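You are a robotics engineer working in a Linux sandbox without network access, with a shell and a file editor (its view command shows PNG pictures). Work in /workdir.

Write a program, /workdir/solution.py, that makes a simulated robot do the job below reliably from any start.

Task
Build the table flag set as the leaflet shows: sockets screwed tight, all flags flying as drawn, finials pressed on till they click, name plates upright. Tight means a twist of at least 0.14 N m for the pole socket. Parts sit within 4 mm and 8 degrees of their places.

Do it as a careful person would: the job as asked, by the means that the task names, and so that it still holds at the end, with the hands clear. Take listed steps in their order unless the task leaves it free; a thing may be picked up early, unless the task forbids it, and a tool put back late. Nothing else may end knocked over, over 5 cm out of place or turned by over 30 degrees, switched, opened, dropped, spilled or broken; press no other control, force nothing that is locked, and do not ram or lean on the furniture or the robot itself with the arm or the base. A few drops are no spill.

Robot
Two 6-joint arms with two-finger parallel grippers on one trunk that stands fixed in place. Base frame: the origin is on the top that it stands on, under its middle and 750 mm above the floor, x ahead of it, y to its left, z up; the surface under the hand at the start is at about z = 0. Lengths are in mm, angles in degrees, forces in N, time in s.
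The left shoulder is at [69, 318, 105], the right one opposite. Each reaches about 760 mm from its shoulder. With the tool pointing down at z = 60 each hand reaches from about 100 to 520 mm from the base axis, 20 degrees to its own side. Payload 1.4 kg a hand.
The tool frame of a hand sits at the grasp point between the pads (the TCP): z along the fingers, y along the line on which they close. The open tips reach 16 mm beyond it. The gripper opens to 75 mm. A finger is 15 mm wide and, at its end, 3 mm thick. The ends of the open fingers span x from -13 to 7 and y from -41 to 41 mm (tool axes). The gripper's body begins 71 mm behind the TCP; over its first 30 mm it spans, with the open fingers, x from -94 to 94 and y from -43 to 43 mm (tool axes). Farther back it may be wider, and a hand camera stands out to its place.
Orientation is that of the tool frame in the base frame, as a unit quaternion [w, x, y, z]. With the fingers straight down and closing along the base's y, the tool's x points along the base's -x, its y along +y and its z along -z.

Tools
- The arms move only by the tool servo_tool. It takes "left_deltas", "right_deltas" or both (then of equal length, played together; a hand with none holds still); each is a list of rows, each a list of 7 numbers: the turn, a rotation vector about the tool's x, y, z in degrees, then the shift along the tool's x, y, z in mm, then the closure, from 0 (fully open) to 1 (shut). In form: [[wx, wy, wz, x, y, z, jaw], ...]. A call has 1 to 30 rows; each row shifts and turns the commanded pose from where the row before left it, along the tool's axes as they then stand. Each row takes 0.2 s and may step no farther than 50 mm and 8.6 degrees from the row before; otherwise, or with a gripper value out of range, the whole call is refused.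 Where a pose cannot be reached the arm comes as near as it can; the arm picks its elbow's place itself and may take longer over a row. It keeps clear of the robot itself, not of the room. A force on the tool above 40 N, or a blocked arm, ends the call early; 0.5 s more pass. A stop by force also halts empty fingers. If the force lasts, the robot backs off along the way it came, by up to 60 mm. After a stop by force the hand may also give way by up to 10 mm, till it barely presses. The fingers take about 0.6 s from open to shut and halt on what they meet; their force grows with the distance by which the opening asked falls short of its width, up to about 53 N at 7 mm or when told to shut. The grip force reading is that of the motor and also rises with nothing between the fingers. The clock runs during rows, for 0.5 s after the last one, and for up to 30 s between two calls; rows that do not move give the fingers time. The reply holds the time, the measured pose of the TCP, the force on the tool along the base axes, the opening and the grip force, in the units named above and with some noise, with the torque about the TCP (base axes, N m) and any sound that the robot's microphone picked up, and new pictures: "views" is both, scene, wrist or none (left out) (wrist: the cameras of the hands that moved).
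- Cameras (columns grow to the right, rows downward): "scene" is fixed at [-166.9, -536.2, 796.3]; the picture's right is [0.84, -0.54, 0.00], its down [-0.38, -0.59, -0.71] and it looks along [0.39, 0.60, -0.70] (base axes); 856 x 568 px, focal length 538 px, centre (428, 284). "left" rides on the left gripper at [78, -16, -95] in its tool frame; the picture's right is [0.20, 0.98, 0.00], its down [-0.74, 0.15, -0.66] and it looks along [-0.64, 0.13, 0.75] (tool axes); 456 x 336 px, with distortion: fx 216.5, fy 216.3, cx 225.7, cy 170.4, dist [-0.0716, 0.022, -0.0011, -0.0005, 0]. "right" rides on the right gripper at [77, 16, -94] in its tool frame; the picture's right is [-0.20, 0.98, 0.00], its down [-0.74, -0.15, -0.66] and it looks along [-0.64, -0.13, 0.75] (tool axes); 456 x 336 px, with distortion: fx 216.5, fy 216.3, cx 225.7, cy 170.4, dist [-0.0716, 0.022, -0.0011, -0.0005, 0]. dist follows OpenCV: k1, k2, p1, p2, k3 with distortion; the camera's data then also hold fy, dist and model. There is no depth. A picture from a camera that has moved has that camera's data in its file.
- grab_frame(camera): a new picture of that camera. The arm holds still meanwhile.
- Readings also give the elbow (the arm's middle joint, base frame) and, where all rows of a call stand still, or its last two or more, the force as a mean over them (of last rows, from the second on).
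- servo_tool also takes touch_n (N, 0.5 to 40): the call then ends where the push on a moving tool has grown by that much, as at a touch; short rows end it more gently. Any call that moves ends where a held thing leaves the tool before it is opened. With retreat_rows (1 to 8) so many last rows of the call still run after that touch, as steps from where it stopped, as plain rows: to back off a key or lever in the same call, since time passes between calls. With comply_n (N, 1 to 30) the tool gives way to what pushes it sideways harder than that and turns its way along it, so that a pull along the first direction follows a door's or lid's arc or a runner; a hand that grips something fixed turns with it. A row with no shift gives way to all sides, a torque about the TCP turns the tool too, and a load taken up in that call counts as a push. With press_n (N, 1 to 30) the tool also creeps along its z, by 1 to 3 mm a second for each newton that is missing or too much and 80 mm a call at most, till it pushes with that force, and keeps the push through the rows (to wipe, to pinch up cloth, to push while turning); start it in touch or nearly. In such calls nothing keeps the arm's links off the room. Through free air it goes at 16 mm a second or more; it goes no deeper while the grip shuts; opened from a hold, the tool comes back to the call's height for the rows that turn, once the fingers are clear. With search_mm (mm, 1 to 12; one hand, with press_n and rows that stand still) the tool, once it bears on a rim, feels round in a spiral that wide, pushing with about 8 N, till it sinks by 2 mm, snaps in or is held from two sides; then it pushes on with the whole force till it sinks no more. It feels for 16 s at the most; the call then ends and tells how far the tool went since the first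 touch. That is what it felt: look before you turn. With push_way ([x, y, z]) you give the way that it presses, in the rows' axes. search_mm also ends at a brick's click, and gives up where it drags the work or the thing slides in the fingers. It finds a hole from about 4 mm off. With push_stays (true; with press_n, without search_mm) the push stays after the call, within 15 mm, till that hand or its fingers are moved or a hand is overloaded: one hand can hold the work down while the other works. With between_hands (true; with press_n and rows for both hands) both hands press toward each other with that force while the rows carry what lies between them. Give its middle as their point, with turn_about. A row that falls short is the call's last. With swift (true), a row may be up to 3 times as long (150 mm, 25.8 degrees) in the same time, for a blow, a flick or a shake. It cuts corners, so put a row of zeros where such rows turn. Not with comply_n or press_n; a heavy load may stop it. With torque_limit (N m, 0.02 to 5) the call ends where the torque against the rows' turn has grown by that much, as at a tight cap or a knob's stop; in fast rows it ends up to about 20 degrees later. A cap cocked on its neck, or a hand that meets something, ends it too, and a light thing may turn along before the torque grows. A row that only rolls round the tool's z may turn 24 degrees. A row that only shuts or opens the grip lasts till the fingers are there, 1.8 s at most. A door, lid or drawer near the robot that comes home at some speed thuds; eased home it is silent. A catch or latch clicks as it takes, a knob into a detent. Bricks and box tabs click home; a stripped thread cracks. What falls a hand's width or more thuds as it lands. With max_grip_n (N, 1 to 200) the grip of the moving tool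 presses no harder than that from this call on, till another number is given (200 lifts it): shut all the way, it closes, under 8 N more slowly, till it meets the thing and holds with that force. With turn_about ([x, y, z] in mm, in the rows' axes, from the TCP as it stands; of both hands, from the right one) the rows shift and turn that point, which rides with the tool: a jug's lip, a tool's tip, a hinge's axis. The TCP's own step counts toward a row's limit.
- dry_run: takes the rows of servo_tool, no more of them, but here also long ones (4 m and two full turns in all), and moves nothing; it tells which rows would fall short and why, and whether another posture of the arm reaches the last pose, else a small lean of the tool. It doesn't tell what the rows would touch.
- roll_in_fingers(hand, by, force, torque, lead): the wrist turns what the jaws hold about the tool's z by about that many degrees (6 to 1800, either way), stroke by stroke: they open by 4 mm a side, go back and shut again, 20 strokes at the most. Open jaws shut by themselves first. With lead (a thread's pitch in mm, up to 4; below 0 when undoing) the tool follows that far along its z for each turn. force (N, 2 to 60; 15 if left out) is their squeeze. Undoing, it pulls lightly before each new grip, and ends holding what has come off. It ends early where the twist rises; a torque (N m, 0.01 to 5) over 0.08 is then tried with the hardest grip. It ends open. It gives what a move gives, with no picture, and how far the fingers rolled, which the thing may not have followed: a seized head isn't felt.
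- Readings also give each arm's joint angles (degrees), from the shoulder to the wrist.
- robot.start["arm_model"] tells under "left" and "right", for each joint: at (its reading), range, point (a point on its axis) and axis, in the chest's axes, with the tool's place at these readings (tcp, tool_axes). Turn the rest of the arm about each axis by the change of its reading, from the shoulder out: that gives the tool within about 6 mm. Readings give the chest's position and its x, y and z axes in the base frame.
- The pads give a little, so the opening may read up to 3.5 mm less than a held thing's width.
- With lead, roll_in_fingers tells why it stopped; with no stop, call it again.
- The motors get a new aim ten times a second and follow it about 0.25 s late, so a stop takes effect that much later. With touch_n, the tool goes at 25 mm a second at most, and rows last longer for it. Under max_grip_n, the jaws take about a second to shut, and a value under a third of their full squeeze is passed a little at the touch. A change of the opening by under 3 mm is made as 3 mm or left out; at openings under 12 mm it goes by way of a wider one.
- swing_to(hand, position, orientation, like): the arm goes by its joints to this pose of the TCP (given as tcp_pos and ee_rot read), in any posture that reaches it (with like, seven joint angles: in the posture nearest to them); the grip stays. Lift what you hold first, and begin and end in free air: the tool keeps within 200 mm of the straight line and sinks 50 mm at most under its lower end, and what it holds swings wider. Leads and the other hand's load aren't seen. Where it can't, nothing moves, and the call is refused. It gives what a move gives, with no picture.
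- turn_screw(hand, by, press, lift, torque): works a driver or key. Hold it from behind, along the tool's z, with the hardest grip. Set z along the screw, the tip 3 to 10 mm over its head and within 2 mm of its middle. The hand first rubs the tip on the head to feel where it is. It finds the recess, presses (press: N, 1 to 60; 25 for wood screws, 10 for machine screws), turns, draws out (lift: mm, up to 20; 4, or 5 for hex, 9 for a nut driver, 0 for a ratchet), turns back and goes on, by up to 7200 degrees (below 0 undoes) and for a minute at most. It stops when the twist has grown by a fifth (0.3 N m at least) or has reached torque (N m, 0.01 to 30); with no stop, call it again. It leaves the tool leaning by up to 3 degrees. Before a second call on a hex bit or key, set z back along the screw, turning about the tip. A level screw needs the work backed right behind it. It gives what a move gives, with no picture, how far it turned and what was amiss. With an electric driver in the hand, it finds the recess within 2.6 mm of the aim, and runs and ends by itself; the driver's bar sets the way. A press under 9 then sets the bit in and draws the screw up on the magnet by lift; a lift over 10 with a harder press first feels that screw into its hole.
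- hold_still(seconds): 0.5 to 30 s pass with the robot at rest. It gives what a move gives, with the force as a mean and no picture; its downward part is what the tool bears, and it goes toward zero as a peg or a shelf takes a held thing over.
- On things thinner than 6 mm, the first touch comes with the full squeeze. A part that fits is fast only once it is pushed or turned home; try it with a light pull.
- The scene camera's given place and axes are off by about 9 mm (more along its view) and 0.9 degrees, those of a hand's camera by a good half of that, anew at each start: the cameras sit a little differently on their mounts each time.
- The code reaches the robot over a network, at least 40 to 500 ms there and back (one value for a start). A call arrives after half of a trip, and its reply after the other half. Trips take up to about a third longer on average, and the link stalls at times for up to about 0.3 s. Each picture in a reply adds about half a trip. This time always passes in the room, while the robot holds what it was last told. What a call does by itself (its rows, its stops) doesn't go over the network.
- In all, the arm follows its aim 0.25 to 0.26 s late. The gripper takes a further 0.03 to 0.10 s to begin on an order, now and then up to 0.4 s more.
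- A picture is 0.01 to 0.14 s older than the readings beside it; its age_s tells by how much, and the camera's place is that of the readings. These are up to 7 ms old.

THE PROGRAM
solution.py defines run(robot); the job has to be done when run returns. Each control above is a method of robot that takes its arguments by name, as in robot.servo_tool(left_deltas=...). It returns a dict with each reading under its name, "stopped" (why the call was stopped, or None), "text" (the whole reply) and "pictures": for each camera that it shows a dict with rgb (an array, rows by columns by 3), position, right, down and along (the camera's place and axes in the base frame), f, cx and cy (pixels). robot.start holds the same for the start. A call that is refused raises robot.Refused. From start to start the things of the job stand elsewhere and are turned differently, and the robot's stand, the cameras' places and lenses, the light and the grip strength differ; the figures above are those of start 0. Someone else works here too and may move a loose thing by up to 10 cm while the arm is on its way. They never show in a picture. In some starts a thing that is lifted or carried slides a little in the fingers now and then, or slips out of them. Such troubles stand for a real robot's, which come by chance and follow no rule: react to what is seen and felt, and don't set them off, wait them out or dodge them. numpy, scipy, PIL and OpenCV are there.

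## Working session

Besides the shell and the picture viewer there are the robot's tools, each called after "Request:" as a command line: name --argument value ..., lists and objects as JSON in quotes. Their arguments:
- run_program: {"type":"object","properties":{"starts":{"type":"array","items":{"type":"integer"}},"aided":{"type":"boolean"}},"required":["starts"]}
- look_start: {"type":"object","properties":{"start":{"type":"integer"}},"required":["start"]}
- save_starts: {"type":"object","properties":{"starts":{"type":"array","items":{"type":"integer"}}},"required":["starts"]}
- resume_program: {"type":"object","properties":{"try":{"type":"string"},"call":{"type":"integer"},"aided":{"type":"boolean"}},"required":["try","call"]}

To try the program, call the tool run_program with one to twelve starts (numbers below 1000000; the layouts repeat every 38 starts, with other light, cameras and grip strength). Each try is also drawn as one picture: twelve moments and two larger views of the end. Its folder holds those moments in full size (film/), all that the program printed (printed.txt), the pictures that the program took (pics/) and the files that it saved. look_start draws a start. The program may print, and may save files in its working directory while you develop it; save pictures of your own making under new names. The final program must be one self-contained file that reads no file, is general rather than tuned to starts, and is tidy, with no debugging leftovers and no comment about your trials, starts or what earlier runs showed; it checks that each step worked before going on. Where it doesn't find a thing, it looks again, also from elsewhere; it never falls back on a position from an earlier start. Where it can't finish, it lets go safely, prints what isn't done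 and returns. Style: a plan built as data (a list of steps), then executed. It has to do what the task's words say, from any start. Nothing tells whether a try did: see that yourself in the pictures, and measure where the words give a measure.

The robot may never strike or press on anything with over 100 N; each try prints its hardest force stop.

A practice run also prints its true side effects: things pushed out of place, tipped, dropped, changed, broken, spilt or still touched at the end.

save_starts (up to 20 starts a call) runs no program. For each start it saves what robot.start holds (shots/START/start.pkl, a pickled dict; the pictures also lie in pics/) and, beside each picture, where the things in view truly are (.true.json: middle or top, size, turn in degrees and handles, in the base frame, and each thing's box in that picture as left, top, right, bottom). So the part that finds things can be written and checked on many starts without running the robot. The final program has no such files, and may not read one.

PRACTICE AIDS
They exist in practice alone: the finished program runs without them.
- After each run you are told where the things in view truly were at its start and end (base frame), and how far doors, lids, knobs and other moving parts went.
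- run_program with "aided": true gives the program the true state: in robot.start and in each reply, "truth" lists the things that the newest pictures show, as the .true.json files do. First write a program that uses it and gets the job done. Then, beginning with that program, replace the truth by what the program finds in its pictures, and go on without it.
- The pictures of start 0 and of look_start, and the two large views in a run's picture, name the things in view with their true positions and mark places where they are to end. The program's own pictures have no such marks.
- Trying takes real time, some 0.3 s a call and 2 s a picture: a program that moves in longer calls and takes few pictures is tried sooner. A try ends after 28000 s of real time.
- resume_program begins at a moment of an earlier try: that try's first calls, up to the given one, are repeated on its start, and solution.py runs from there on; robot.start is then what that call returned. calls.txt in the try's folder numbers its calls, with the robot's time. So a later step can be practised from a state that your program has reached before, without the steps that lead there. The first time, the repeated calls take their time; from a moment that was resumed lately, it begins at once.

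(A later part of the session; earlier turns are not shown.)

Request:
run_program --starts '[63,67,68,69,72,86,87,88,89,90,91,92]' --aided true

```text
start 63: the program ran to its end; ended at 3632 s after 1555 calls; force stops 0; side effects: none; picture: runs/043_start63/film.png
truly, at the start (base frame, mm): flag set base middle [250.0, 120.0, 17.0], turned -155.0 degrees; flag pole middle [238.0, 465.0, 87.0], turned -90.0 degrees; chinese table flag middle [206.0, -112.0, 37.0], turned 147.0 degrees; flag pole middle [298.0, 465.0, 87.0], turned -90.0 degrees; office flag middle [330.0, -300.0, 29.0], turned 3.0 degrees; flag pole middle [358.0, 465.0, 87.0], turned -90.0 degrees; german table flag middle [221.0, -184.0, 12.0], turned -59.0 degrees; china name plate middle [292.0, -272.0, 25.0], turned 8.0 degrees; germany name plate middle [287.0, -238.0, 25.0], turned 8.0 degrees; pole socket middle [341.0, 502.0, 21.0], turned -4.0 degrees; finial middle [244.0, 519.0, 8.0], turned 90.0 degrees; pole socket middle [185.0, 514.0, 14.0], turned 135.0 degrees; finial middle [245.0, 306.0, 17.0], turned 87.0 degrees; pole socket middle [431.0, 321.0, 12.0], turned -3.0 degrees; finial middle [353.0, 262.0, 9.0], turned -37.0 degrees; yellow lead middle [453.0, -285.0, 7.0]
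truly, at the end (base frame, mm): flag set base middle [250.0, 120.0, 17.0], turned -155.0 degrees; flag pole middle [378.0, 159.0, 115.0], turned -23.0 degrees; chinese table flag middle [340.0, 138.0, 146.0], turned -152.0 degrees; flag pole middle [282.0, 116.0, 115.0], turned 81.0 degrees; office flag middle [243.0, 98.0, 146.0], turned -154.0 degrees; german table flag middle [148.0, 53.0, 146.0], turned -157.0 degrees; china name plate middle [324.0, 187.0, 39.0], turned 24.0 degrees; pole socket middle [380.0, 160.0, 41.0], turned 92.0 degrees; finial middle [278.0, 116.0, 199.0], turned -5.0 degrees; finial middle [185.0, 68.0, 199.0], turned 148.0 degrees; pole socket middle [284.0, 117.0, 41.0], turned -42.0 degrees; finial middle [375.0, 156.0, 199.0], turned -92.0 degrees; pole board middle [295.0, 394.0, 18.0], turned -89.0 degrees; yellow plug middle [453.0, -495.0, 11.0], turned 178.0 degrees; blue plug middle [487.0, -525.0, 11.0], turned 178.0 degrees; yellow lead middle [453.0, -285.0, 7.0]
0 left; 7 troubles

start 67: the program ran to its end; ended at 3048 s after 1299 calls; force stops 0; side effects: none; picture: runs/043_start67/film.png
truly, at the start (base frame, mm): flag set base middle [295.0, -56.0, 17.0], turned -148.0 degrees; flag pole middle [288.0, 315.0, 87.0], turned -90.0 degrees; chinese table flag middle [430.0, -391.0, 12.0], turned -86.0 degrees; flag pole middle [346.0, 313.0, 87.0], turned -101.0 degrees; office flag middle [300.0, -338.0, 12.0], turned -74.0 degrees; flag pole middle [408.0, 315.0, 87.0], turned -90.0 degrees; german table flag middle [348.0, -302.0, 37.0], turned -90.0 degrees; china name plate middle [348.0, -435.0, 25.0], turned 0.0 degrees; germany name plate middle [348.0, -400.0, 25.0], turned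 0.0 degrees; pole socket middle [433.0, 124.0, 15.0], turned -122.0 degrees; finial middle [510.0, 306.0, 8.0], turned -18.0 degrees; pole socket middle [306.0, 259.0, 20.0], turned 14.0 degrees; finial middle [327.0, 186.0, 16.0], turned -73.0 degrees; pole socket middle [302.0, 380.0, 12.0], turned 18.0 degrees; finial middle [353.0, 155.0, 16.0], turned -106.0 degrees; flag board middle [348.0, -345.0, 21.0], turned -90.0 degrees
truly, at the end (base frame, mm): flag set base middle [295.0, -57.0, 17.0], turned -148.0 degrees; flag pole middle [417.0, -2.0, 115.0], turned -140.0 degrees; chinese table flag middle [381.0, -25.0, 146.0], turned -147.0 degrees; flag pole middle [328.0, -58.0, 115.0], turned -145.0 degrees; office flag middle [291.0, -80.0, 146.0], turned -149.0 degrees; china name plate middle [360.0, 18.0, 39.0], turned 32.0 degrees; germany name plate middle [185.0, -89.0, 39.0], turned 32.0 degrees; pole socket middle [420.0, -1.0, 41.0], turned 60.0 degrees; finial middle [414.0, -3.0, 199.0], turned -13.0 degrees; pole socket middle [241.0, -111.0, 41.0], turned 24.0 degrees; pole socket middle [330.0, -56.0, 41.0], turned 53.0 degrees; finial middle [325.0, -59.0, 199.0], turned 93.0 degrees; flag board middle [348.0, -344.0, 21.0], turned -90.0 degrees; yellow t-shirt middle [485.0, 504.0, 50.0], its own corners (two of the hem, then the upper outer ends) [[526.0, 600.0, 6.0], [509.0, 570.0, 6.0], [445.0, 601.0, 34.0], [458.0, 599.0, 8.0]], the middle of its top edge [463.0, 445.0, 84.0], 12% lying open; yellow lead middle [503.0, -435.0, 7.0]; pole board middle [347.0, 246.0, 18.0], turned -90.0 degrees
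0 left; 3 troubles

start 68: the program ran to its end; ended at 3517 s after 1475 calls; force stops 0; side effects: none; picture: runs/043_start68/film.png
truly, at the start (base frame, mm): flag set base middle [290.0, 116.0, 17.0], turned 1.0 degrees; flag pole middle [288.0, 415.0, 87.0], turned -90.0 degrees; chinese table flag middle [337.0, -215.0, 37.0], turned 67.0 degrees; flag pole middle [348.0, 415.0, 87.0], turned -90.0 degrees; office flag middle [387.0, -216.0, 37.0], turned 79.0 degrees; flag pole middle [408.0, 415.0, 87.0], turned -90.0 degrees; german table flag middle [450.0, -276.0, 13.0], turned -85.0 degrees; china name plate middle [340.0, -333.0, 25.0], turned -4.0 degrees; germany name plate middle [342.0, -298.0, 25.0], turned -4.0 degrees; pole socket middle [273.0, 533.0, 12.0], turned -109.0 degrees; finial middle [229.0, 279.0, 8.0], turned -141.0 degrees; pole socket middle [490.0, 347.0, 12.0], turned 7.0 degrees; finial middle [336.0, 385.0, 16.0], turned 126.0 degrees; pole socket middle [446.0, 291.0, 22.0], turned 94.0 degrees; finial middle [355.0, 246.0, 16.0], turned 13.0 degrees; pole board middle [348.0, 345.0, 18.0], turned -90.0 degrees
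truly, at the end (base frame, mm): flag set base middle [289.0, 115.0, 17.0], turned 1.0 degrees; flag pole middle [261.0, 132.0, 115.0], turned -133.0 degrees; chinese table flag middle [199.0, 133.0, 146.0], turned 3.0 degrees; flag pole middle [366.0, 135.0, 115.0], turned -145.0 degrees; office flag middle [304.0, 133.0, 146.0], turned 1.0 degrees; flag pole middle [156.0, 131.0, 115.0], turned 64.0 degrees; german table flag middle [409.0, 137.0, 146.0], turned 3.0 degrees; china name plate middle [194.0, 84.0, 39.0], turned 1.0 degrees; pole socket middle [363.0, 135.0, 41.0], turned -101.0 degrees; finial middle [264.0, 132.0, 199.0], turned -103.0 degrees; pole socket middle [154.0, 131.0, 41.0], turned -112.0 degrees; finial middle [369.0, 135.0, 199.0], turned -178.0 degrees; pole socket middle [259.0, 133.0, 41.0], turned 8.0 degrees; finial middle [160.0, 132.0, 199.0], turned 145.0 degrees; pole board middle [348.0, 345.0, 18.0], turned -90.0 degrees; flag board middle [346.0, -243.0, 21.0], turned -94.0 degrees
0 left; 8 troubles

start 69: the program ran to its end; ended at 1946 s after 767 calls; force stops 3, the hardest at 47 N; side effects: none; picture: runs/043_start69/film.png
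truly, at the start (base frame, mm): flag set base middle [318.0, 0.0, 17.0], turned -90.0 degrees; flag pole middle [292.0, 371.0, 87.0], turned -90.0 degrees; chinese table flag middle [433.0, -375.0, 10.0], turned 76.0 degrees; flag pole middle [352.0, 371.0, 87.0], turned -90.0 degrees; office flag middle [246.0, -259.0, 9.0], turned -41.0 degrees; flag pole middle [412.0, 371.0, 87.0], turned -90.0 degrees; german table flag middle [343.0, -253.0, 37.0], turned -92.0 degrees; china name plate middle [340.0, -386.0, 25.0], turned -2.0 degrees; germany name plate middle [341.0, -351.0, 25.0], turned -2.0 degrees; pole socket middle [311.0, 301.0, 20.0], turned -6.0 degrees; finial middle [448.0, 345.0, 16.0], turned -32.0 degrees; pole socket middle [324.0, 224.0, 20.0], turned -32.0 degrees; finial middle [405.0, 272.0, 16.0], turned 65.0 degrees; pole socket middle [190.0, 386.0, 12.0], turned -24.0 degrees; finial middle [473.0, 417.0, 8.0], turned -85.0 degrees; flag board middle [342.0, -296.0, 21.0], turned -92.0 degrees
truly, at the end (base frame, mm): flag set base middle [318.0, -2.0, 17.0], turned -90.0 degrees; flag pole middle [335.0, 133.0, 115.0], turned -119.0 degrees; chinese table flag middle [433.0, -375.0, 10.0], turned 76.0 degrees; flag pole middle [212.0, 336.0, 87.0], turned -55.0 degrees; office flag middle [246.0, -259.0, 9.0], turned -41.0 degrees; flag pole middle [265.0, 357.0, 87.0], turned -92.0 degrees; german table flag middle [343.0, -253.0, 37.0], turned -92.0 degrees; china name plate middle [340.0, -386.0, 25.0], turned -2.0 degrees; germany name plate middle [341.0, -351.0, 25.0], turned -2.0 degrees; pole socket middle [336.0, -77.0, 41.0], turned -171.0 degrees; finial middle [446.0, 244.0, 8.0], turned -105.0 degrees; pole socket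 middle [335.0, 133.0, 41.0], turned 156.0 degrees; finial middle [524.0, 365.0, 8.0], turned 146.0 degrees; pole board middle [235.0, 270.0, 18.0], turned -70.0 degrees; flag board middle [342.0, -296.0, 21.0], turned -92.0 degrees; yellow t-shirt middle [481.0, 563.0, 50.0], its own corners (two of the hem, then the upper outer ends) [[527.0, 659.0, 6.0], [508.0, 629.0, 6.0], [446.0, 662.0, 35.0], [460.0, 661.0, 8.0]], the middle of its top edge [456.0, 504.0, 81.0], 13% lying open
11 left; 12 troubles

start 72: the program ran to its end; ended at 2539 s after 1103 calls; force stops 0; side effects: none; picture: runs/043_start72/film.png
truly, at the start (base frame, mm): flag set base middle [316.0, 24.0, 17.0], turned 12.0 degrees; flag pole middle [288.0, 415.0, 87.0], turned -90.0 degrees; chinese table flag middle [415.0, -273.0, 37.0], turned -4.0 degrees; flag pole middle [348.0, 415.0, 87.0], turned -90.0 degrees; office flag middle [412.0, -106.0, 34.0], turned 55.0 degrees; flag pole middle [408.0, 415.0, 87.0], turned -90.0 degrees; german table flag middle [328.0, -205.0, 37.0], turned -88.0 degrees; china name plate middle [333.0, -338.0, 25.0], turned 2.0 degrees; germany name plate middle [331.0, -303.0, 25.0], turned 2.0 degrees; pole socket middle [491.0, 463.0, 13.0], turned -113.0 degrees; finial middle [385.0, 223.0, 8.0], turned -137.0 degrees; pole socket middle [209.0, 357.0, 12.0], turned 152.0 degrees; finial middle [313.0, 380.0, 16.0], turned 7.0 degrees; pole socket middle [332.0, 314.0, 22.0], turned 59.0 degrees; finial middle [355.0, 257.0, 16.0], turned -27.0 degrees; flag board middle [329.0, -248.0, 21.0], turned -88.0 degrees
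truly, at the end (base frame, mm): flag set base middle [316.0, 24.0, 17.0], turned 11.0 degrees; flag pole middle [183.0, 16.0, 115.0], turned 52.0 degrees; chinese table flag middle [224.0, 25.0, 146.0], turned 12.0 degrees; flag pole middle [388.0, 57.0, 115.0], turned 80.0 degrees; office flag middle [327.0, 45.0, 146.0], turned 11.0 degrees; flag pole middle [285.0, 37.0, 115.0], turned 68.0 degrees; german table flag middle [431.0, 63.0, 146.0], turned 8.0 degrees; china name plate middle [228.0, -24.0, 39.0], turned 11.0 degrees; germany name plate middle [429.0, 17.0, 39.0], turned 11.0 degrees; pole socket middle [386.0, 57.0, 41.0], turned 19.0 degrees; finial middle [392.0, 57.0, 199.0], turned 71.0 degrees; pole socket middle [283.0, 36.0, 41.0], turned -132.0 degrees; finial middle [289.0, 38.0, 199.0], turned 101.0 degrees; pole socket middle [180.0, 15.0, 41.0], turned -117.0 degrees; finial middle [186.0, 17.0, 199.0], turned 55.0 degrees; pole board middle [350.0, 345.0, 18.0], turned -91.0 degrees
0 left; 1 troubles

start 86: the program ran to its end; ended at 2581 s after 1203 calls; force stops 0; side effects: none; picture: runs/043_start86/film.png
truly, at the start (base frame, mm): flag set base middle [268.0, -21.0, 17.0], turned -28.0 degrees; flag pole middle [288.0, 365.0, 87.0], turned -90.0 degrees; chinese table flag middle [425.0, -344.0, 12.0], turned 102.0 degrees; flag pole middle [348.0, 365.0, 87.0], turned -90.0 degrees; office flag middle [311.0, -284.0, 12.0], turned 79.0 degrees; flag pole middle [408.0, 365.0, 87.0], turned -90.0 degrees; german table flag middle [348.0, -252.0, 37.0], turned -90.0 degrees; china name plate middle [348.0, -385.0, 25.0], turned 0.0 degrees; germany name plate middle [348.0, -350.0, 25.0], turned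 0.0 degrees; pole socket middle [201.0, 212.0, 12.0], turned -146.0 degrees; finial middle [259.0, 281.0, 16.0], turned -27.0 degrees; pole socket middle [220.0, 342.0, 14.0], turned 131.0 degrees; finial middle [313.0, 325.0, 16.0], turned 27.0 degrees; pole socket middle [245.0, 413.0, 16.0], turned 106.0 degrees; finial middle [379.0, 206.0, 16.0], turned 77.0 degrees; pole board middle [348.0, 295.0, 18.0], turned -90.0 degrees
truly, at the end (base frame, mm): flag set base middle [268.0, -21.0, 17.0], turned -28.0 degrees; flag pole middle [160.0, 58.0, 115.0], turned -166.0 degrees; chinese table flag middle [201.0, 70.0, 146.0], turned 18.0 degrees; office flag middle [290.0, -12.0, 146.0], turned -28.0 degrees; china name plate middle [174.0, -5.0, 44.0], turned -28.0 degrees; germany name plate middle [351.0, -98.0, 39.0], turned -28.0 degrees; finial middle [164.0, 58.0, 199.0], turned 170.0 degrees; pole socket middle [157.0, 58.0, 41.0], turned -36.0 degrees; finial middle [256.0, 6.0, 199.0], turned 157.0 degrees; pole socket middle [343.0, -40.0, 41.0], turned 85.0 degrees; flag board middle [348.0, -295.0, 21.0], turned -90.0 degrees; pole board middle [345.0, 296.0, 18.0], turned -89.0 degrees; yellow t-shirt middle [484.0, 554.0, 50.0], its own corners (two of the hem, then the upper outer ends) [[526.0, 649.0, 6.0], [508.0, 620.0, 6.0], [445.0, 651.0, 34.0], [458.0, 649.0, 8.0]], the middle of its top edge [462.0, 496.0, 84.0], 12% lying open; yellow lead middle [503.0, -385.0, 7.0]; shirt basket middle [478.0, 550.0, 30.0], turned -90.0 degrees; blue lead middle [537.0, -415.0, 7.0]
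2 left; 6 troubles

start 87: the program ran to its end; ended at 2935 s after 1354 calls; force stops 0; side effects: none; picture: runs/043_start87/film.png
truly, at the start (base frame, mm): flag set base middle [259.0, -106.0, 17.0], turned 175.0 degrees; flag pole middle [288.0, 165.0, 87.0], turned -90.0 degrees; chinese table flag middle [429.0, -438.0, 12.0], turned -122.0 degrees; flag pole middle [348.0, 165.0, 87.0], turned -90.0 degrees; office flag middle [284.0, -421.0, 37.0], turned -80.0 degrees; flag pole middle [408.0, 165.0, 87.0], turned -90.0 degrees; german table flag middle [234.0, -343.0, 4.0], turned -127.0 degrees; china name plate middle [348.0, -585.0, 25.0], turned 0.0 degrees; germany name plate middle [348.0, -550.0, 25.0], turned 0.0 degrees; pole socket middle [442.0, 107.0, 20.0], turned 10.0 degrees; finial middle [464.0, 158.0, 14.0], turned 38.0 degrees; pole socket middle [354.0, 114.0, 22.0], turned 153.0 degrees; finial middle [448.0, 33.0, 16.0], turned -127.0 degrees; pole socket middle [218.0, 279.0, 12.0], turned -76.0 degrees; finial middle [410.0, 8.0, 16.0], turned 178.0 degrees; yellow t-shirt middle [484.0, 354.0, 50.0], its own corners (two of the hem, then the upper outer ends) [[526.0, 449.0, 6.0], [508.0, 420.0, 6.0], [445.0, 451.0, 34.0], [458.0, 449.0, 8.0]], the middle of its top edge [462.0, 296.0, 84.0], 12% lying open
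truly, at the end (base frame, mm): flag set base middle [259.0, -106.0, 17.0], turned 175.0 degrees; flag pole middle [389.0, -135.0, 115.0], turned -14.0 degrees; chinese table flag middle [346.0, -131.0, 146.0], turned 174.0 degrees; flag pole middle [284.0, -126.0, 115.0], turned 107.0 degrees; office flag middle [242.0, -122.0, 146.0], turned 174.0 degrees; flag pole middle [180.0, -116.0, 115.0], turned 83.0 degrees; german table flag middle [137.0, -112.0, 146.0], turned 174.0 degrees; china name plate middle [356.0, -84.0, 39.0], turned -5.0 degrees; germany name plate middle [152.0, -66.0, 39.0], turned 175.0 degrees; pole socket middle [392.0, -136.0, 41.0], turned -72.0 degrees; finial middle [385.0, -135.0, 199.0], turned -19.0 degrees; pole socket middle [182.0, -117.0, 41.0], turned -111.0 degrees; finial middle [176.0, -116.0, 199.0], turned -169.0 degrees; pole socket middle [287.0, -126.0, 41.0], turned -117.0 degrees; finial middle [281.0, -127.0, 199.0], turned 54.0 degrees; flag board middle [348.0, -493.0, 21.0], turned -90.0 degrees
0 left; 1 troubles

start 88: the program ran to its end; ended at 989 s after 588 calls; force stops 0; side effects: flag socket is still touched; picture: runs/043_start88/film.png
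truly, at the start (base frame, mm): flag set base middle [314.0, -47.0, 17.0], turned 1.0 degrees; flag pole middle [288.0, 365.0, 87.0], turned -90.0 degrees; chinese table flag middle [469.0, -216.0, 13.0], turned 117.0 degrees; flag pole middle [348.0, 365.0, 87.0], turned -90.0 degrees; office flag middle [204.0, -203.0, 8.0], turned -123.0 degrees; flag pole middle [408.0, 365.0, 87.0], turned -90.0 degrees; german table flag middle [386.0, -271.0, 12.0], turned -160.0 degrees; china name plate middle [336.0, -379.0, 25.0], turned -4.0 degrees; germany name plate middle [339.0, -344.0, 25.0], turned -4.0 degrees; pole socket middle [454.0, 223.0, 17.0], turned 3.0 degrees; finial middle [255.0, 363.0, 16.0], turned -69.0 degrees; pole socket middle [474.0, 333.0, 12.0], turned -7.0 degrees; finial middle [463.0, 404.0, 8.0], turned 95.0 degrees; pole socket middle [388.0, 245.0, 20.0], turned -49.0 degrees; pole board middle [348.0, 295.0, 18.0], turned -90.0 degrees; flag board middle [343.0, -289.0, 21.0], turned -94.0 degrees
truly, at the end (base frame, mm): flag set base middle [314.0, -47.0, 17.0], turned 1.0 degrees; flag pole middle [288.0, 365.0, 87.0], turned -90.0 degrees; chinese table flag middle [469.0, -216.0, 13.0], turned 117.0 degrees; flag pole middle [348.0, 365.0, 87.0], turned -90.0 degrees; office flag middle [204.0, -203.0, 8.0], turned -123.0 degrees; flag pole middle [408.0, 365.0, 87.0], turned -90.0 degrees; german table flag middle [386.0, -271.0, 12.0], turned -160.0 degrees; china name plate middle [336.0, -379.0, 25.0], turned -4.0 degrees; germany name plate middle [339.0, -344.0, 25.0], turned -4.0 degrees; pole socket middle [454.0, 223.0, 17.0], turned 5.0 degrees; finial middle [255.0, 363.0, 16.0], turned -69.0 degrees; pole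 socket middle [178.0, -31.0, 41.0], turned -121.0 degrees; finial middle [463.0, 404.0, 8.0], turned 95.0 degrees; pole socket middle [298.0, 431.0, 326.0], turned 158.0 degrees; finial middle [234.0, 210.0, 8.0], turned -141.0 degrees; pole board middle [348.0, 295.0, 18.0], turned -90.0 degrees
14 left; 12 troubles

start 89: the program ran to its end; ended at 2343 s after 1043 calls; force stops 0; side effects: none; picture: runs/043_start89/film.png
truly, at the start (base frame, mm): flag set base middle [267.0, 0.0, 17.0], turned -111.0 degrees; flag pole middle [288.0, 365.0, 87.0], turned -90.0 degrees; chinese table flag middle [426.0, -152.0, 8.0], turned -57.0 degrees; flag pole middle [348.0, 365.0, 87.0], turned -90.0 degrees; office flag middle [288.0, -252.0, 37.0], turned -90.0 degrees; flag pole middle [408.0, 365.0, 87.0], turned -90.0 degrees; german table flag middle [348.0, -252.0, 37.0], turned -90.0 degrees; china name plate middle [348.0, -385.0, 25.0], turned 0.0 degrees; germany name plate middle [348.0, -350.0, 25.0], turned 0.0 degrees; pole socket middle [267.0, 437.0, 14.0], turned 127.0 degrees; finial middle [292.0, 237.0, 16.0], turned 171.0 degrees; pole socket middle [389.0, 229.0, 22.0], turned 130.0 degrees; finial middle [333.0, 207.0, 16.0], turned 91.0 degrees; pole socket middle [241.0, 301.0, 15.0], turned 56.0 degrees; finial middle [482.0, 292.0, 8.0], turned 28.0 degrees; flag board middle [348.0, -295.0, 21.0], turned -90.0 degrees
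truly, at the end (base frame, mm): flag set base middle [266.0, 1.0, 17.0], turned -111.0 degrees; flag pole middle [330.0, 118.0, 115.0], turned -22.0 degrees; chinese table flag middle [316.0, 78.0, 146.0], turned -110.0 degrees; office flag middle [279.0, -21.0, 146.0], turned -109.0 degrees; flag pole middle [293.0, 20.0, 115.0], turned -153.0 degrees; china name plate middle [270.0, 100.0, 39.0], turned 69.0 degrees; germany name plate middle [199.0, -92.0, 39.0], turned 69.0 degrees; pole socket middle [257.0, -76.0, 41.0], turned -114.0 degrees; finial middle [329.0, 115.0, 199.0], turned 85.0 degrees; pole socket middle [294.0, 22.0, 41.0], turned -175.0 degrees; finial middle [291.0, 17.0, 199.0], turned 159.0 degrees; pole socket middle [331.0, 120.0, 41.0], turned 62.0 degrees; pole board middle [348.0, 295.0, 18.0], turned -90.0 degrees; flag board middle [347.0, -295.0, 21.0], turned -90.0 degrees; yellow t-shirt middle [484.0, 554.0, 50.0], its own corners (two of the hem, then the upper outer ends) [[526.0, 649.0, 6.0], [508.0, 620.0, 6.0], [445.0, 651.0, 34.0], [458.0, 649.0, 8.0]], the middle of its top edge [462.0, 496.0, 84.0], 12% lying open; shirt basket middle [478.0, 550.0, 30.0], turned -90.0 degrees
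0 left; 0 troubles

start 90: the program ran to its end; ended at 2901 s after 1329 calls; force stops 0; side effects: none; picture: runs/043_start90/film.png
truly, at the start (base frame, mm): flag set base middle [280.0, -13.0, 17.0], turned 139.0 degrees; flag pole middle [288.0, 365.0, 87.0], turned -90.0 degrees; chinese table flag middle [339.0, -253.0, 12.0], turned -52.0 degrees; flag pole middle [348.0, 365.0, 87.0], turned -90.0 degrees; office flag middle [286.0, -246.0, 37.0], turned 101.0 degrees; flag pole middle [408.0, 365.0, 87.0], turned -90.0 degrees; german table flag middle [463.0, -352.0, 13.0], turned -115.0 degrees; china name plate middle [361.0, -382.0, 25.0], turned 1.0 degrees; germany name plate middle [360.0, -347.0, 25.0], turned 1.0 degrees; pole socket middle [456.0, 375.0, 17.0], turned -30.0 degrees; finial middle [334.0, 228.0, 16.0], turned 6.0 degrees; pole socket middle [198.0, 223.0, 12.0], turned -48.0 degrees; finial middle [441.0, 227.0, 16.0], turned 128.0 degrees; pole socket middle [425.0, 133.0, 12.0], turned 129.0 degrees; finial middle [323.0, 277.0, 16.0], turned 127.0 degrees; pole board middle [348.0, 295.0, 18.0], turned -90.0 degrees
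truly, at the end (base frame, mm): flag set base middle [280.0, -13.0, 17.0], turned 139.0 degrees; flag pole middle [368.0, -114.0, 115.0], turned -179.0 degrees; chinese table flag middle [336.0, -86.0, 146.0], turned 139.0 degrees; office flag middle [256.0, -18.0, 146.0], turned 141.0 degrees; flag pole middle [289.0, -45.0, 115.0], turned -164.0 degrees; german table flag middle [177.0, 52.0, 146.0], turned 139.0 degrees; china name plate middle [371.0, -53.0, 39.0], turned -41.0 degrees; finial middle [286.0, -43.0, 199.0], turned 180.0 degrees; pole socket middle [370.0, -115.0, 41.0], turned -18.0 degrees; finial middle [207.0, 26.0, 199.0], turned 154.0 degrees; pole socket middle [291.0, -46.0, 41.0], turned 90.0 degrees; finial middle [366.0, -112.0, 199.0], turned 169.0 degrees; flag board middle [360.0, -291.0, 21.0], turned -90.0 degrees; pole board middle [347.0, 294.0, 18.0], turned -90.0 degrees; yellow t-shirt middle [484.0, 554.0, 50.0], its own corners (two of the hem, then the upper outer ends) [[526.0, 649.0, 6.0], [508.0, 620.0, 6.0], [445.0, 651.0, 34.0], [458.0, 649.0, 8.0]], the middle of its top edge [462.0, 496.0, 84.0], 12% lying open; yellow lead middle [503.0, -385.0, 7.0]
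0 left; 3 troubles

start 91: the program ran to its end; ended at 2664 s after 1248 calls; force stops 0; side effects: none; picture: runs/043_start91/film.png
truly, at the start (base frame, mm): flag set base middle [323.0, 47.0, 17.0], turned -90.0 degrees; flag pole middle [288.0, 415.0, 87.0], turned -90.0 degrees; chinese table flag middle [419.0, -171.0, 37.0], turned -13.0 degrees; flag pole middle [348.0, 415.0, 87.0], turned -90.0 degrees; office flag middle [256.0, -194.0, 9.0], turned -23.0 degrees; flag pole middle [408.0, 415.0, 87.0], turned -90.0 degrees; german table flag middle [348.0, -202.0, 37.0], turned -90.0 degrees; china name plate middle [348.0, -335.0, 25.0], turned 0.0 degrees; germany name plate middle [348.0, -300.0, 25.0], turned 0.0 degrees; pole socket middle [193.0, 351.0, 12.0], turned 47.0 degrees; finial middle [366.0, 305.0, 16.0], turned -36.0 degrees; pole socket middle [406.0, 361.0, 20.0], turned -118.0 degrees; finial middle [449.0, 443.0, 16.0], turned 139.0 degrees; pole socket middle [268.0, 267.0, 20.0], turned 162.0 degrees; finial middle [483.0, 289.0, 8.0], turned -44.0 degrees; flag board middle [348.0, -245.0, 21.0], turned -90.0 degrees
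truly, at the end (base frame, mm): flag set base middle [322.0, 47.0, 17.0], turned -90.0 degrees; flag pole middle [340.0, 180.0, 115.0], turned -35.0 degrees; chinese table flag middle [343.0, 137.0, 146.0], turned -87.0 degrees; flag pole middle [340.0, -31.0, 115.0], turned -156.0 degrees; office flag middle [342.0, 32.0, 146.0], turned -87.0 degrees; flag pole middle [340.0, 74.0, 115.0], turned -138.0 degrees; german table flag middle [341.0, -73.0, 146.0], turned -89.0 degrees; china name plate middle [292.0, 142.0, 39.0], turned 90.0 degrees; germany name plate middle [292.0, -63.0, 39.0], turned 90.0 degrees; pole socket middle [340.0, 77.0, 41.0], turned -143.0 degrees; finial middle [341.0, 177.0, 199.0], turned 91.0 degrees; pole socket middle [340.0, -28.0, 41.0], turned 37.0 degrees; finial middle [341.0, -34.0, 199.0], turned -84.0 degrees; pole socket middle [340.0, 182.0, 41.0], turned 43.0 degrees; finial middle [340.0, 71.0, 199.0], turned 77.0 degrees; pole board middle [347.0, 345.0, 18.0], turned -90.0 degrees
0 left; 1 troubles

start 92: the program ran to its end; ended at 3193 s after 1403 calls; force stops 0; side effects: none; picture: runs/043_start92/film.png
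truly, at the start (base frame, mm): flag set base middle [273.0, 97.0, 17.0], turned -91.0 degrees; flag pole middle [238.0, 465.0, 87.0], turned -90.0 degrees; chinese table flag middle [371.0, -163.0, 37.0], turned -30.0 degrees; flag pole middle [298.0, 465.0, 87.0], turned -90.0 degrees; office flag middle [229.0, -222.0, 12.0], turned 53.0 degrees; flag pole middle [358.0, 465.0, 87.0], turned -90.0 degrees; german table flag middle [174.0, -185.0, 8.0], turned 45.0 degrees; china name plate middle [298.0, -285.0, 25.0], turned 0.0 degrees; germany name plate middle [298.0, -250.0, 25.0], turned 0.0 degrees; pole socket middle [375.0, 387.0, 20.0], turned -172.0 degrees; finial middle [376.0, 260.0, 8.0], turned -84.0 degrees; pole socket middle [170.0, 322.0, 14.0], turned -157.0 degrees; finial middle [252.0, 519.0, 8.0], turned 55.0 degrees; pole socket middle [311.0, 422.0, 22.0], turned 3.0 degrees; finial middle [389.0, 474.0, 17.0], turned 15.0 degrees; yellow lead middle [453.0, -285.0, 7.0]
truly, at the end (base frame, mm): flag set base middle [273.0, 97.0, 17.0], turned -90.0 degrees; flag pole middle [293.0, 229.0, 115.0], turned 111.0 degrees; chinese table flag middle [294.0, 186.0, 146.0], turned -89.0 degrees; flag pole middle [291.0, 19.0, 115.0], turned 177.0 degrees; office flag middle [292.0, 81.0, 146.0], turned -90.0 degrees; flag pole middle [292.0, 124.0, 115.0], turned -148.0 degrees; german table flag middle [288.0, -24.0, 146.0], turned -93.0 degrees; china name plate middle [244.0, 192.0, 39.0], turned 89.0 degrees; germany name plate middle [242.0, -13.0, 39.0], turned 89.0 degrees; pole socket middle [290.0, 21.0, 41.0], turned -112.0 degrees; finial middle [291.0, 16.0, 199.0], turned 30.0 degrees; pole socket middle [291.0, 126.0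, 41.0], turned 22.0 degrees; finial middle [293.0, 121.0, 199.0], turned -89.0 degrees; pole socket middle [292.0, 231.0, 41.0], turned -173.0 degrees; finial middle [294.0, 225.0, 199.0], turned 155.0 degrees; pole board middle [298.0, 395.0, 18.0], turned -90.0 degrees
0 left; 3 troubles
```

```bash
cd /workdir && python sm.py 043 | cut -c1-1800
```

```text
043_start63  [0 loorou0] [63@156 finpar0] [67@199 pulapaanyflathaarestutog0] [67@199 scrChisoctig0] !79 the left arm was stopped: the pose is out of its reach
  [80@238 scroffsoctig0] [197@605 scrGersoctig0] [329@1014 scrChisoctig1] !372 the left arm finds no free way
  [372@1156 scrChisoctig2] [519@1614 staChipolsoc0] !556 the pole stands beside its socket
  [558@1707 staoffpolsoc0] !579 the pole stands beside its socket
  [581@1763 staGerpolsoc0] !604 the pole stands beside its socket
  [606@1822 staChipolsoc1] [629@1881 staoffpolsoc1] [669@1980 staGerpolsoc1] [714@2098 flyGerfla0] [789@2319 flyofffla0] [837@2462 flyChifla0] slid [888@2612 preChifin0] [919@2697 preofffin0] !932 the fingers missed the finial and shut to 1 mm
  [933@2736 preGerfin0] [969@2832 preofffin1] !1046 the hand doesn't get square to the finial
  [1046@3051 preofffin2] slid [1081@3149 staChiplaslo0] [1181@3406 staGerplaslo0] [1219@3503 chethaallflastiflyasdra0] [1219@3503 end] | ['the flag set is built', 'end clock 3631.6 cpu 265 calls 1263']
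043_start67  [0 loorou0] [63@158 finpar0] [75@238 pulapaanyflathaarestutog0] [75@238 scrChisoctig0] [179@563 scroffsoctig0] [302@957 scrGersoctig0] [445@1399 staChipolsoc0] !485 the base has moved
  [491@1528 staoffpolsoc0] [532@1638 staGerpolsoc0] [579@1768 staChipolsoc1] [585@1788 flyGerfla0] slid !600 no way is found to move the German flag
  [602@1829 flyGerfla1] slid [631@1905 flyofffla0] [708@2133 flyChifla0] [760@2291 preChifin0] !827 the finial doesn't click
  [828@2478 preofffin0] [847@2526 preGerfin0] [881@2620 preChifin1] [938@2765 staChiplaslo0] slid slid [978@2876 staGerplaslo0] [1021@2989 chethaallflastiflyasdra0] [1021@2989 end] | ['the flag set is built', 'end clock 3048.2 cpu 187 calls 1039']
043_start68  [0 loorou0] [63@162 finpar0] [63@162 pulapaanyflathaarestutog0] [63@162 scrChisoctig0] [146@473 scroffsoctig0] [278@894 scrGersoctig0] [420@1343 staChipolsoc0] !456 the pole stands beside its socket
  [458@1442 staoffpolsoc0] !478 the pole stands beside its socket
  [480@1499 staGerpolsoc0] [512@1584 staChipolsoc1] !544 the pole stands beside its socket
  [546@1672 staoffpolsoc1] [571@1736 staChipolsoc2] [611@1840 flyGerfla0] !627 the German flag is not between the fingers
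  [627@1885 flyofffla0] [683@2066 flyChifla0] slid [752@2259 flyGerfla1] !801 the German flag sticks on its way down
  [811@2418 flyGerfla2] !846 the German flag sticks on its way down
  [848@2528 flyGerfla3] !861 the German flag sticks on its way down
  [871@2588 flyGerfla4] [921@2741 preChifin0] [969@2871 preofffin0] [1000@2958 preGerfin0] [1059@3128 staChiplaslo0] !1073 the fingers missed the China plate and shut to 13 mm
  [1074@3166 staGerplaslo0] [1111@3253 staChiplaslo1] [1147@3340 chethaallflastiflyasdra0] [1147@3340 end] | ['the flag set is built', 'end clock 3517.1 cpu 210 calls 1206']
043_start69  [0 loorou0] [63@142 finpar0] [89@288 pulapaanyflathaarestutog0] [89@288 scrChisoctig0] [214@683 scroffsoctig0] [334@1057 scrGersoctig0] [441@1369 staChipolsoc0] [484@1475 staoffpolsoc0] !503 the fingers missed the pole and shut to 14 mm
  [504@1530 staGerpolsoc0] !516 the left arm was stopped: stopped in row 20 (left hand): the force on 
  [516@1571 staoffpolsoc1] !525 no way is found to move the pole
  [525@1596 staGerpolsoc1] !559 the fingers missed the pole and shut to 1 mm
  [560@1712 staoffpolsoc2] !569 no way is found to move the pole
  [569@1743 staGerpolsoc2] !576 no way is found to move the pole
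  [576@1783 staoffpolsoc3] !585 no way is found to move the pole
  [585@1822 staGerpolsoc3] !593 no way is found to move the pole
  [593@1850 staoffpolsoc4] !597 no way is found to move the pole
  [597@1867 staGerpolsoc4] ? !610 no camera gets to see the place
  [610@1913 staoffpolsoc5] !618 no way is found to move the pole
  [618@1940 staGerpolsoc5] !618 no camera gets to see the place
  [618@1940 end] | ['end clock 1945.7 cpu 242 calls 619']
043_start72  [0 loorou0] [63@149 finpar0] [69@200 pulapaanyflathaarestutog0] [69@200 scrChisoctig0] [181@535 scroffsoctig0] slid [296@908 scrGersoctig0] !336 the left arm was stopped: stopped in row 9 (left hand): the held thing !337 the socket is not between the fingers
  [337@1011 scrGersoctig1] [431@1318 staChipolsoc0] [473@1420 staoffpolsoc0] [520@1534 staGerpolsoc0] [567@1652 flyGerfla0] [602@1749 flyofffla0] [656@1907 flyChifla0] slid [692@2005 preChifin0] [724@2085 preofffin0] [758@2175 preGerfin0] [795@2273 staChiplaslo0] [845@2394 staGerplaslo0] [884@2484 chethaallflastiflyasdra0] [884@2484 end] | ['the flag set is built', 'end clock 2538.7 cpu 163 calls 902']
043_start86  [0 loorou0] [63@133 finpar0] [63@133 pulapaanyflathaarestutog0] [63@133 scrChisoctig0] [182@500 scroffsoctig0] [295@842 scrGersoctig0] [419@1216 staChipolsoc0] [464@1318 staoffpolsoc0] [510@1424 staGerpolsoc0] [553@1521 flyGerfla0] [589@1615 flyofffla0] [650@1762 flyChifla0] [697@1903 preChifin0] [729@1978 preofffin0] [762@2057 preGerfin0] [799@2145 staChiplaslo0] !847 the China plate is not in its seat
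  [847@2261 staGerplaslo0] [904@2379 staChiplaslo1] !926 no way is found to move the China plate
  [926@2436 staChiplaslo2] !936 no way is found to move the China plate
  [936@2463 staChiplaslo3] !948 no way is found to move the China plate
  [948@2501 staChiplaslo4] !960 no way is found to move the China plate
  [960@2538 staChiplaslo5] !971 no way is found to move the China plate
  [960@2538 end] | ['end clock 2580.6 cpu 170 calls 972']
043_start87  [0 loorou0] [63@137 finpar0] [70@193 pulapaanyflathaarestutog0] [70@193 scrChisoctig0] !79 the socket has moved (0.05 0.27)
  [79@233 scroffsoctig0] [187@559 scrGersoctig0] ? [291@866 scrChisoctig1] [408@1214 staChipolsoc0] [459@1344 staoffpolsoc0] [503@1452 staGerpolsoc0] [547@1556 flyGerfla0] slid [598@1702 flyofffla0] [682@1943 flyChifla0] slid [731@2070 preChifin0] [777@2184 preofffin0] [814@2278 preGerfin0] [886@2452 staChiplaslo0] [968@2651 staGerplaslo0] [1031@2812 chethaallflastiflyasdra0] [1031@2812 end] | ['the flag set is built', 'end clock 2934.8 cpu 176 calls 1078']
043_start88  [0 loorou0] [63@144 finpar0] [98@310 pulapaanyflathaarestutog0] [98@310 scrChisoctig0] [196@629 scroffsoctig0] !265 the right arm finds no free way !268 the right arm was stopped: the pose is out of its reach
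  [268@805 scrGersoctig0] !274 the right arm finds no free way !276 the right arm was stopped: the pose is out of its reach
  [276@815 scroffsoctig1] !282 the right arm finds no free way !284 the right arm was stopped: the pose is out of its reach !290 the right arm finds no free way
  [290@833 scrGersoctig1] !296 the right arm finds no free way !298 the right arm was stopped: the pose is out of its reach !304 the right arm finds no free way
  [304@851 scroffsoctig2] !310 the right arm finds no free way !312 the right arm was stopped: the pose is out of its reach
  [312@861 scrGersoctig2] !318 the right arm finds no free way !320 the right arm was stopped: the pose is out of its reach
  [320@871 scroffsoctig3] !326 the right arm finds no free way !328 the right arm was stopped: the pose is out of its reach !334 the right arm finds no free way
  [334@889 scrGersoctig3] !340 the right arm finds no free way !342 the right arm was stopped: the pose is out of its reach !348 the right arm finds no free way
  [348@908 scroffsoctig4] !354 the right arm finds no free way !356 the right arm was stopped: the pose is out of its reach
  [356@918 scrGersoctig4] !362 the right arm finds no free way !364 the right arm was stopped: the pose is out of its reach
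  [364@928 scroffsoctig5]  | ['end clock 988.6 cpu 138 calls 404']
043_start89  [0 loorou0] [63@144 finpar0] [69@194 pulapaanyflathaarestutog0] [69@194 scrChisoctig0] [153@463 scroffsoctig0] [238@733 scrGersoctig0] [366@1087 staChipolsoc0] [409@1193 staoffpolsoc0] [451@1296 staGerpolsoc0] [495@1406 flyGerfla0] [529@1491 flyofffla0] [572@1615 flyChifla0] [622@1755 preChifin0] [653@1836 preofffin0] [687@1919 preGerfin0] [723@2010 staChiplaslo0] [764@2115 staGerplaslo0] [803@2206 chethaallflastiflyasdra0] [803@2206 end] | ['the flag set is built', 'end clock 2343.3 cpu 142 calls 849']
043_start90  [0 loorou0] [63@144 finpar0] [63@144 pulapaanyflathaarestutog0] [72@197 scrChisoctig0] [194@552 scroffsoctig0] [332@949 scrGersoctig0] [472@1343 staChipolsoc0] [515@1438 staoffpolsoc0] [560@1543 staGerpolsoc0] [607@1670 flyGerfla0] slid slid [733@2031 flyofffla0] [769@2127 flyChifla0] slid [825@2275 preChifin0] [859@2364 preofffin0] [891@2446 preGerfin0] [946@2569 staChiplaslo0] [983@2666 staGerplaslo0] !996 the fingers missed the Germany plate and shut to 13 mm
  [997@2696 staGerplaslo1] !1009 the fingers missed the Germany plate and shut to 13 mm
  [1010@2721 staGerplaslo2] !1024 the fingers missed the Germany plate and shut to 13 mm
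  [1025@2754 staGerplaslo3] [1063@2848 chethaallflastiflyasdra0] [1063@2848 end] | ['the flag set is built', 'end clock 2900.7 cpu 193 calls 1081']
043_start91  [0 loorou0] [63@130 finpar0] [77@207 pulapaanyflathaarestutog0] [77@207 scrChisoctig0] [195@547 scroffsoctig0] slid [323@929 scrGersoctig0] !339 the left arm was stopped: stopped in row 5 (left hand): the held thing !340 the socket is not between the fingers
  [340@966 scrGersoctig1] ? [475@1329 staChipolsoc0] [522@1438 staoffpolsoc0] [564@1535 staGerpolsoc0] [606@1629 flyGerfla0] [644@1729 flyofffla0] [719@1916 flyChifla0] [772@2050 preChifin0] [809@2144 preofffin0] [869@2288 preGerfin0] ? [912@2388 staChiplaslo0] slid slid [955@2496 staGerplaslo0] [1001@2607 chethaallflastiflyasdra0] [1001@2607 end] | ['the flag set is built', 'end clock 2663.7 cpu 195 calls 1020']
043_start92  [0 loorou0] [63@144 finpar0] [80@248 pulapaanyflathaarestutog0] [80@248 scrChisoctig0] slid [173@550 scroffsoctig0] slid [299@938 scrGersoctig0] [403@1235 staChipolsoc0] [442@1328 staoffpolsoc0] [484@1428 staGerpolsoc0] [523@1523 flyGerfla0] !528 no way is found to move the German flag
  [528@1537 flyofffla0] ? !616 the office flag is not in its seat
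  [616@1792 flyChifla0] [672@1953 flyGerfla1] !743 the right arm was stopped: stopped in row 16 (right hand): the held th !744 the German flag is not between the fingers
  [744@2162 flyofffla1] [781@2266 flyGerfla2] [872@2526 preChifin0] [927@2667 preofffin0] [960@2759 preGerfin0] [994@2848 staChiplaslo0] [1035@2950 staGerplaslo0] [1074@3040 chethaallflastiflyasdra0] [1074@3040 end] | ['the flag set is built', 'end clock 3192.8 cpu 206 calls 1124']
```

```bash
cd /workdir && cat tend.py tt.py seg.sh t85.py; cat vv.py | head -60
```

```text
# tend.py RUN [names]: last known truth of things
import sys,glob,pickle
for d in sorted(glob.glob(f'/workdir/runs/{sys.argv[1]}_start*')):
    try: L=pickle.load(open(d+'/log.pkl','rb'))['calls']
    except Exception: continue
    last={}
    for n,k,r in L:
        T=r.get('truth')
        if not T: continue
        if not isinstance(T,list): T=sum([v if isinstance(v,list) else v['things'] for v in T.values()],[])
        for t in T:
            if any(x in t['name'] for x in sys.argv[2:]) and 'yaw' in t: last[t['name']]=(t['centre'],t['yaw'],t['tilt'])
    print(d[-11:],last)
import pickle,glob
def truth_at(run,call):
    T=pickle.load(open(f'/workdir/runs/{run}/views/{call:04d}.pkl','rb'))['truth'] or []
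    if not isinstance(T,list): T=sum([v if isinstance(v,list) else v['things'] for v in T.values()],[])
    return T
def vcalls(run): return sorted(int(f[-8:-4]) for f in glob.glob(f'/workdir/runs/{run}/views/*.pkl'))
def track(run,name,lo,hi,near=None):
    last=None
    for c in vcalls(run):
        if lo<=c<=hi:
            s=sorted({(*map(int,t['centre']),int(t['yaw']),int(t['tilt'])) for t in truth_at(run,c) if name in t['name'] and 'yaw' in t and (near is None or abs(t['centre'][0]-near[0])+abs(t['centre'][1]-near[1])<near[2])})
            if s and s!=last: print(c,*s,end='; '); last=s
    print()
#!/bin/bash
# seg.sh run ck [lines] : the log from a checkpoint on
f=/workdir/runs/$1/out.txt; [ -f $f ] || f=/workdir/runs/$1/printed.txt
awk -v c="$2" '$1=="==" && $3==c {on=1} on' $f | grep -v "line up" | cut -c1-${4:-150} | head -${3:-30} | sed 's/^ *//; s/  */ /g'
from vv import *
ims=[]
for a in sys.argv[1:]:
    run,cs=a.split(':'); run=run if 'start' in run else '041_start'+run
    for c in cs.split(','):
        v=vload(run,int(c)); im=np.clip(v.rgb*v.gains*1.15,0,255).astype(np.uint8)[::-1,::-1,::-1].copy()
        cv2.putText(im,f'{run[-2:]} {c}',(3,12),0,.45,(255,255,0),1); ims.append(im)
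cv2.imwrite('v/a.png',mont(ims,3))
# vv.py run kind half cols [calls...] : crops round the held thing (or the one of that kind nearest the picture's middle), with the believed outline
import sys,glob
from lg import *
from mont import mont
KINDS={k.name:k for k in [*[k for k in globals().values() if isinstance(k,Kind)],UNSEEN.kind,BASE,POLE_BOARD,FLAG_BOARD,SOCKET,FINIAL,POLE,TRAY,LEAFLET,*FLAGS,*PLATES]}
def vload(run,call):
    d=pickle.load(open(f'/workdir/runs/{run}/views/{call:04d}.pkl','rb')); v=unpack(d); v.things=[Thing(KINDS[n],p) for n,p,h in d['things']]; v.held=next((t for t,x in zip(v.things,d['things']) if x[2]),None); return v
def calls(run): return sorted(int(f[-8:-4]) for f in glob.glob(f'/workdir/runs/{run}/views/*.pkl'))
def shot(v,p,half,n=250,things=(),label=''):
    l=carry(inverse(v.camera),[p])[0]; c=to_pixels(l); h=half*FOCAL/max(l[2],60); s=n/(2*h); M=np.array([[-s,0,(c[0]+h)*s],[0,-s,(c[1]+h)*s]])
    im=cv2.warpAffine(np.clip(v.rgb*v.gains*1.15,0,255).astype(np.uint8)[...,::-1],M,(n,n),flags=cv2.INTER_CUBIC)
    for t in things:
        for u in trace(t.kind.solids,t.pose,v,()).pixels@M[:,:2].T+M[:,2]: cv2.circle(im,(int(u[0]*8),int(u[1]*8)),5,(0,255,0),-1,cv2.LINE_AA,3)
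    cv2.putText(im,label,(3,12),0,.45,(255,255,0),1); return im
if __name__=='__main__':
    run,kind,half,cols=sys.argv[1],sys.argv[2],float(sys.argv[3]),int(sys.argv[4]); cs=[int(c) for c in sys.argv[5:]] or calls(run); ims=[]
    if len(cs)==2 and cs[1]<0: cs=[c for c in calls(run) if cs[0]<=c<=-cs[1]]
    for c in cs:
        v=vload(run,c); ts=[t for t in v.things if kind in t.kind.name]
        t=v.held if v.held in ts else min(ts,key=lambda t:length(v.pixels([t.middle()])[0]-CENTRE)+length(t.middle()-v.camera[:3,3]))
        ims.append(shot(v,t.middle(),half,1000//cols,[t],f'{c}{"H" if t is v.held else ""}'))
    cv2.imwrite('/workdir/v/a.png',mont(ims,cols))
```

```bash
cd /workdir && ls runs/043_start63 | grep -v ck_ ; ls runs/043_start63/film; python - <<'EOF'
import pickle
L=pickle.load(open('runs/043_start63/log.pkl','rb'))['calls']
for n,k,r in L[::-1]:
    if r.get('truth'):
        T=r['truth']; print(type(T)); print(str(T)[:1500]); break
EOF
```

```text
calls.txt
film
film.png
log.pkl
out.txt
pics
printed.txt
solution.py
views
00_0s.png
01_74s.png
02_187s.png
03_292s.png
04_586s.png
05_908s.png
06_1253s.png
07_1725s.png
08_2355s.png
09_2751s.png
10_3217s.png
11_3632s.png
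<class 'list'>
[{'name': 'flag set base', 'centre': [250.0, 120.0, 17.0], 'size': [330.0, 90.0, 33.0], 'yaw': -155.0, 'tilt': 0, 'foot_top_z': [0.0, 33.0]}, {'name': 'flag pole', 'centre': [378.0, 159.0, 115.0], 'size': [14.0, 14.0, 158.0], 'yaw': -23.0, 'tilt': 2, 'foot_top_z': [36.0, 195.0]}, {'name': 'chinese table flag', 'centre': [340.0, 138.0, 146.0], 'size': [98.0, 15.0, 60.0], 'yaw': -152.0, 'tilt': 3, 'foot_top_z': [113.0, 179.0]}, {'name': 'flag pole', 'centre': [282.0, 116.0, 115.0], 'size': [14.0, 14.0, 158.0], 'yaw': 81.0, 'tilt': 2, 'foot_top_z': [36.0, 194.0]}, {'name': 'office flag', 'centre': [243.0, 98.0, 146.0], 'size': [98.0, 15.0, 60.0], 'yaw': -154.0, 'tilt': 3, 'foot_top_z': [113.0, 179.0]}, {'name': 'flag pole', 'centre': [187.0, 71.0, 115.0], 'size': [14.0, 14.0, 158.0], 'yaw': 10.0, 'tilt': 2, 'foot_top_z': [36.0, 195.0]}, {'name': 'german table flag', 'centre': [148.0, 53.0, 146.0], 'size': [98.0, 15.0, 60.0], 'yaw': -157.0, 'tilt': 4, 'foot_top_z': [113.0, 179.0]}, {'name': 'china name plate', 'centre': [324.0, 187.0, 39.0], 'size': [90.0, 4.0, 34.0], 'yaw': 24.0, 'tilt': 0, 'foot_top_z': [22.0, 56.0]}, {'name': 'germany name plate', 'centre': [137.0, 102.0, 39.0], 'size': [90.0, 4.0, 34.0], 'yaw': 25.0, 'tilt': 0, 'foot_top_z': [22.0, 56.0]}, {'name': 'pole socket', 'centre': [380.0, 160.0, 41.0], 'size': [28.0, 28.0, 38.0], 'yaw': 92.0, 'tilt': 0, 'foot_top_z': [22.0, 60.0]}, {'name': 'finial', 'centre': [278.0, 116.0, 199.0], 'size': [17.0, 17.0, 28.0], 'yaw':
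```

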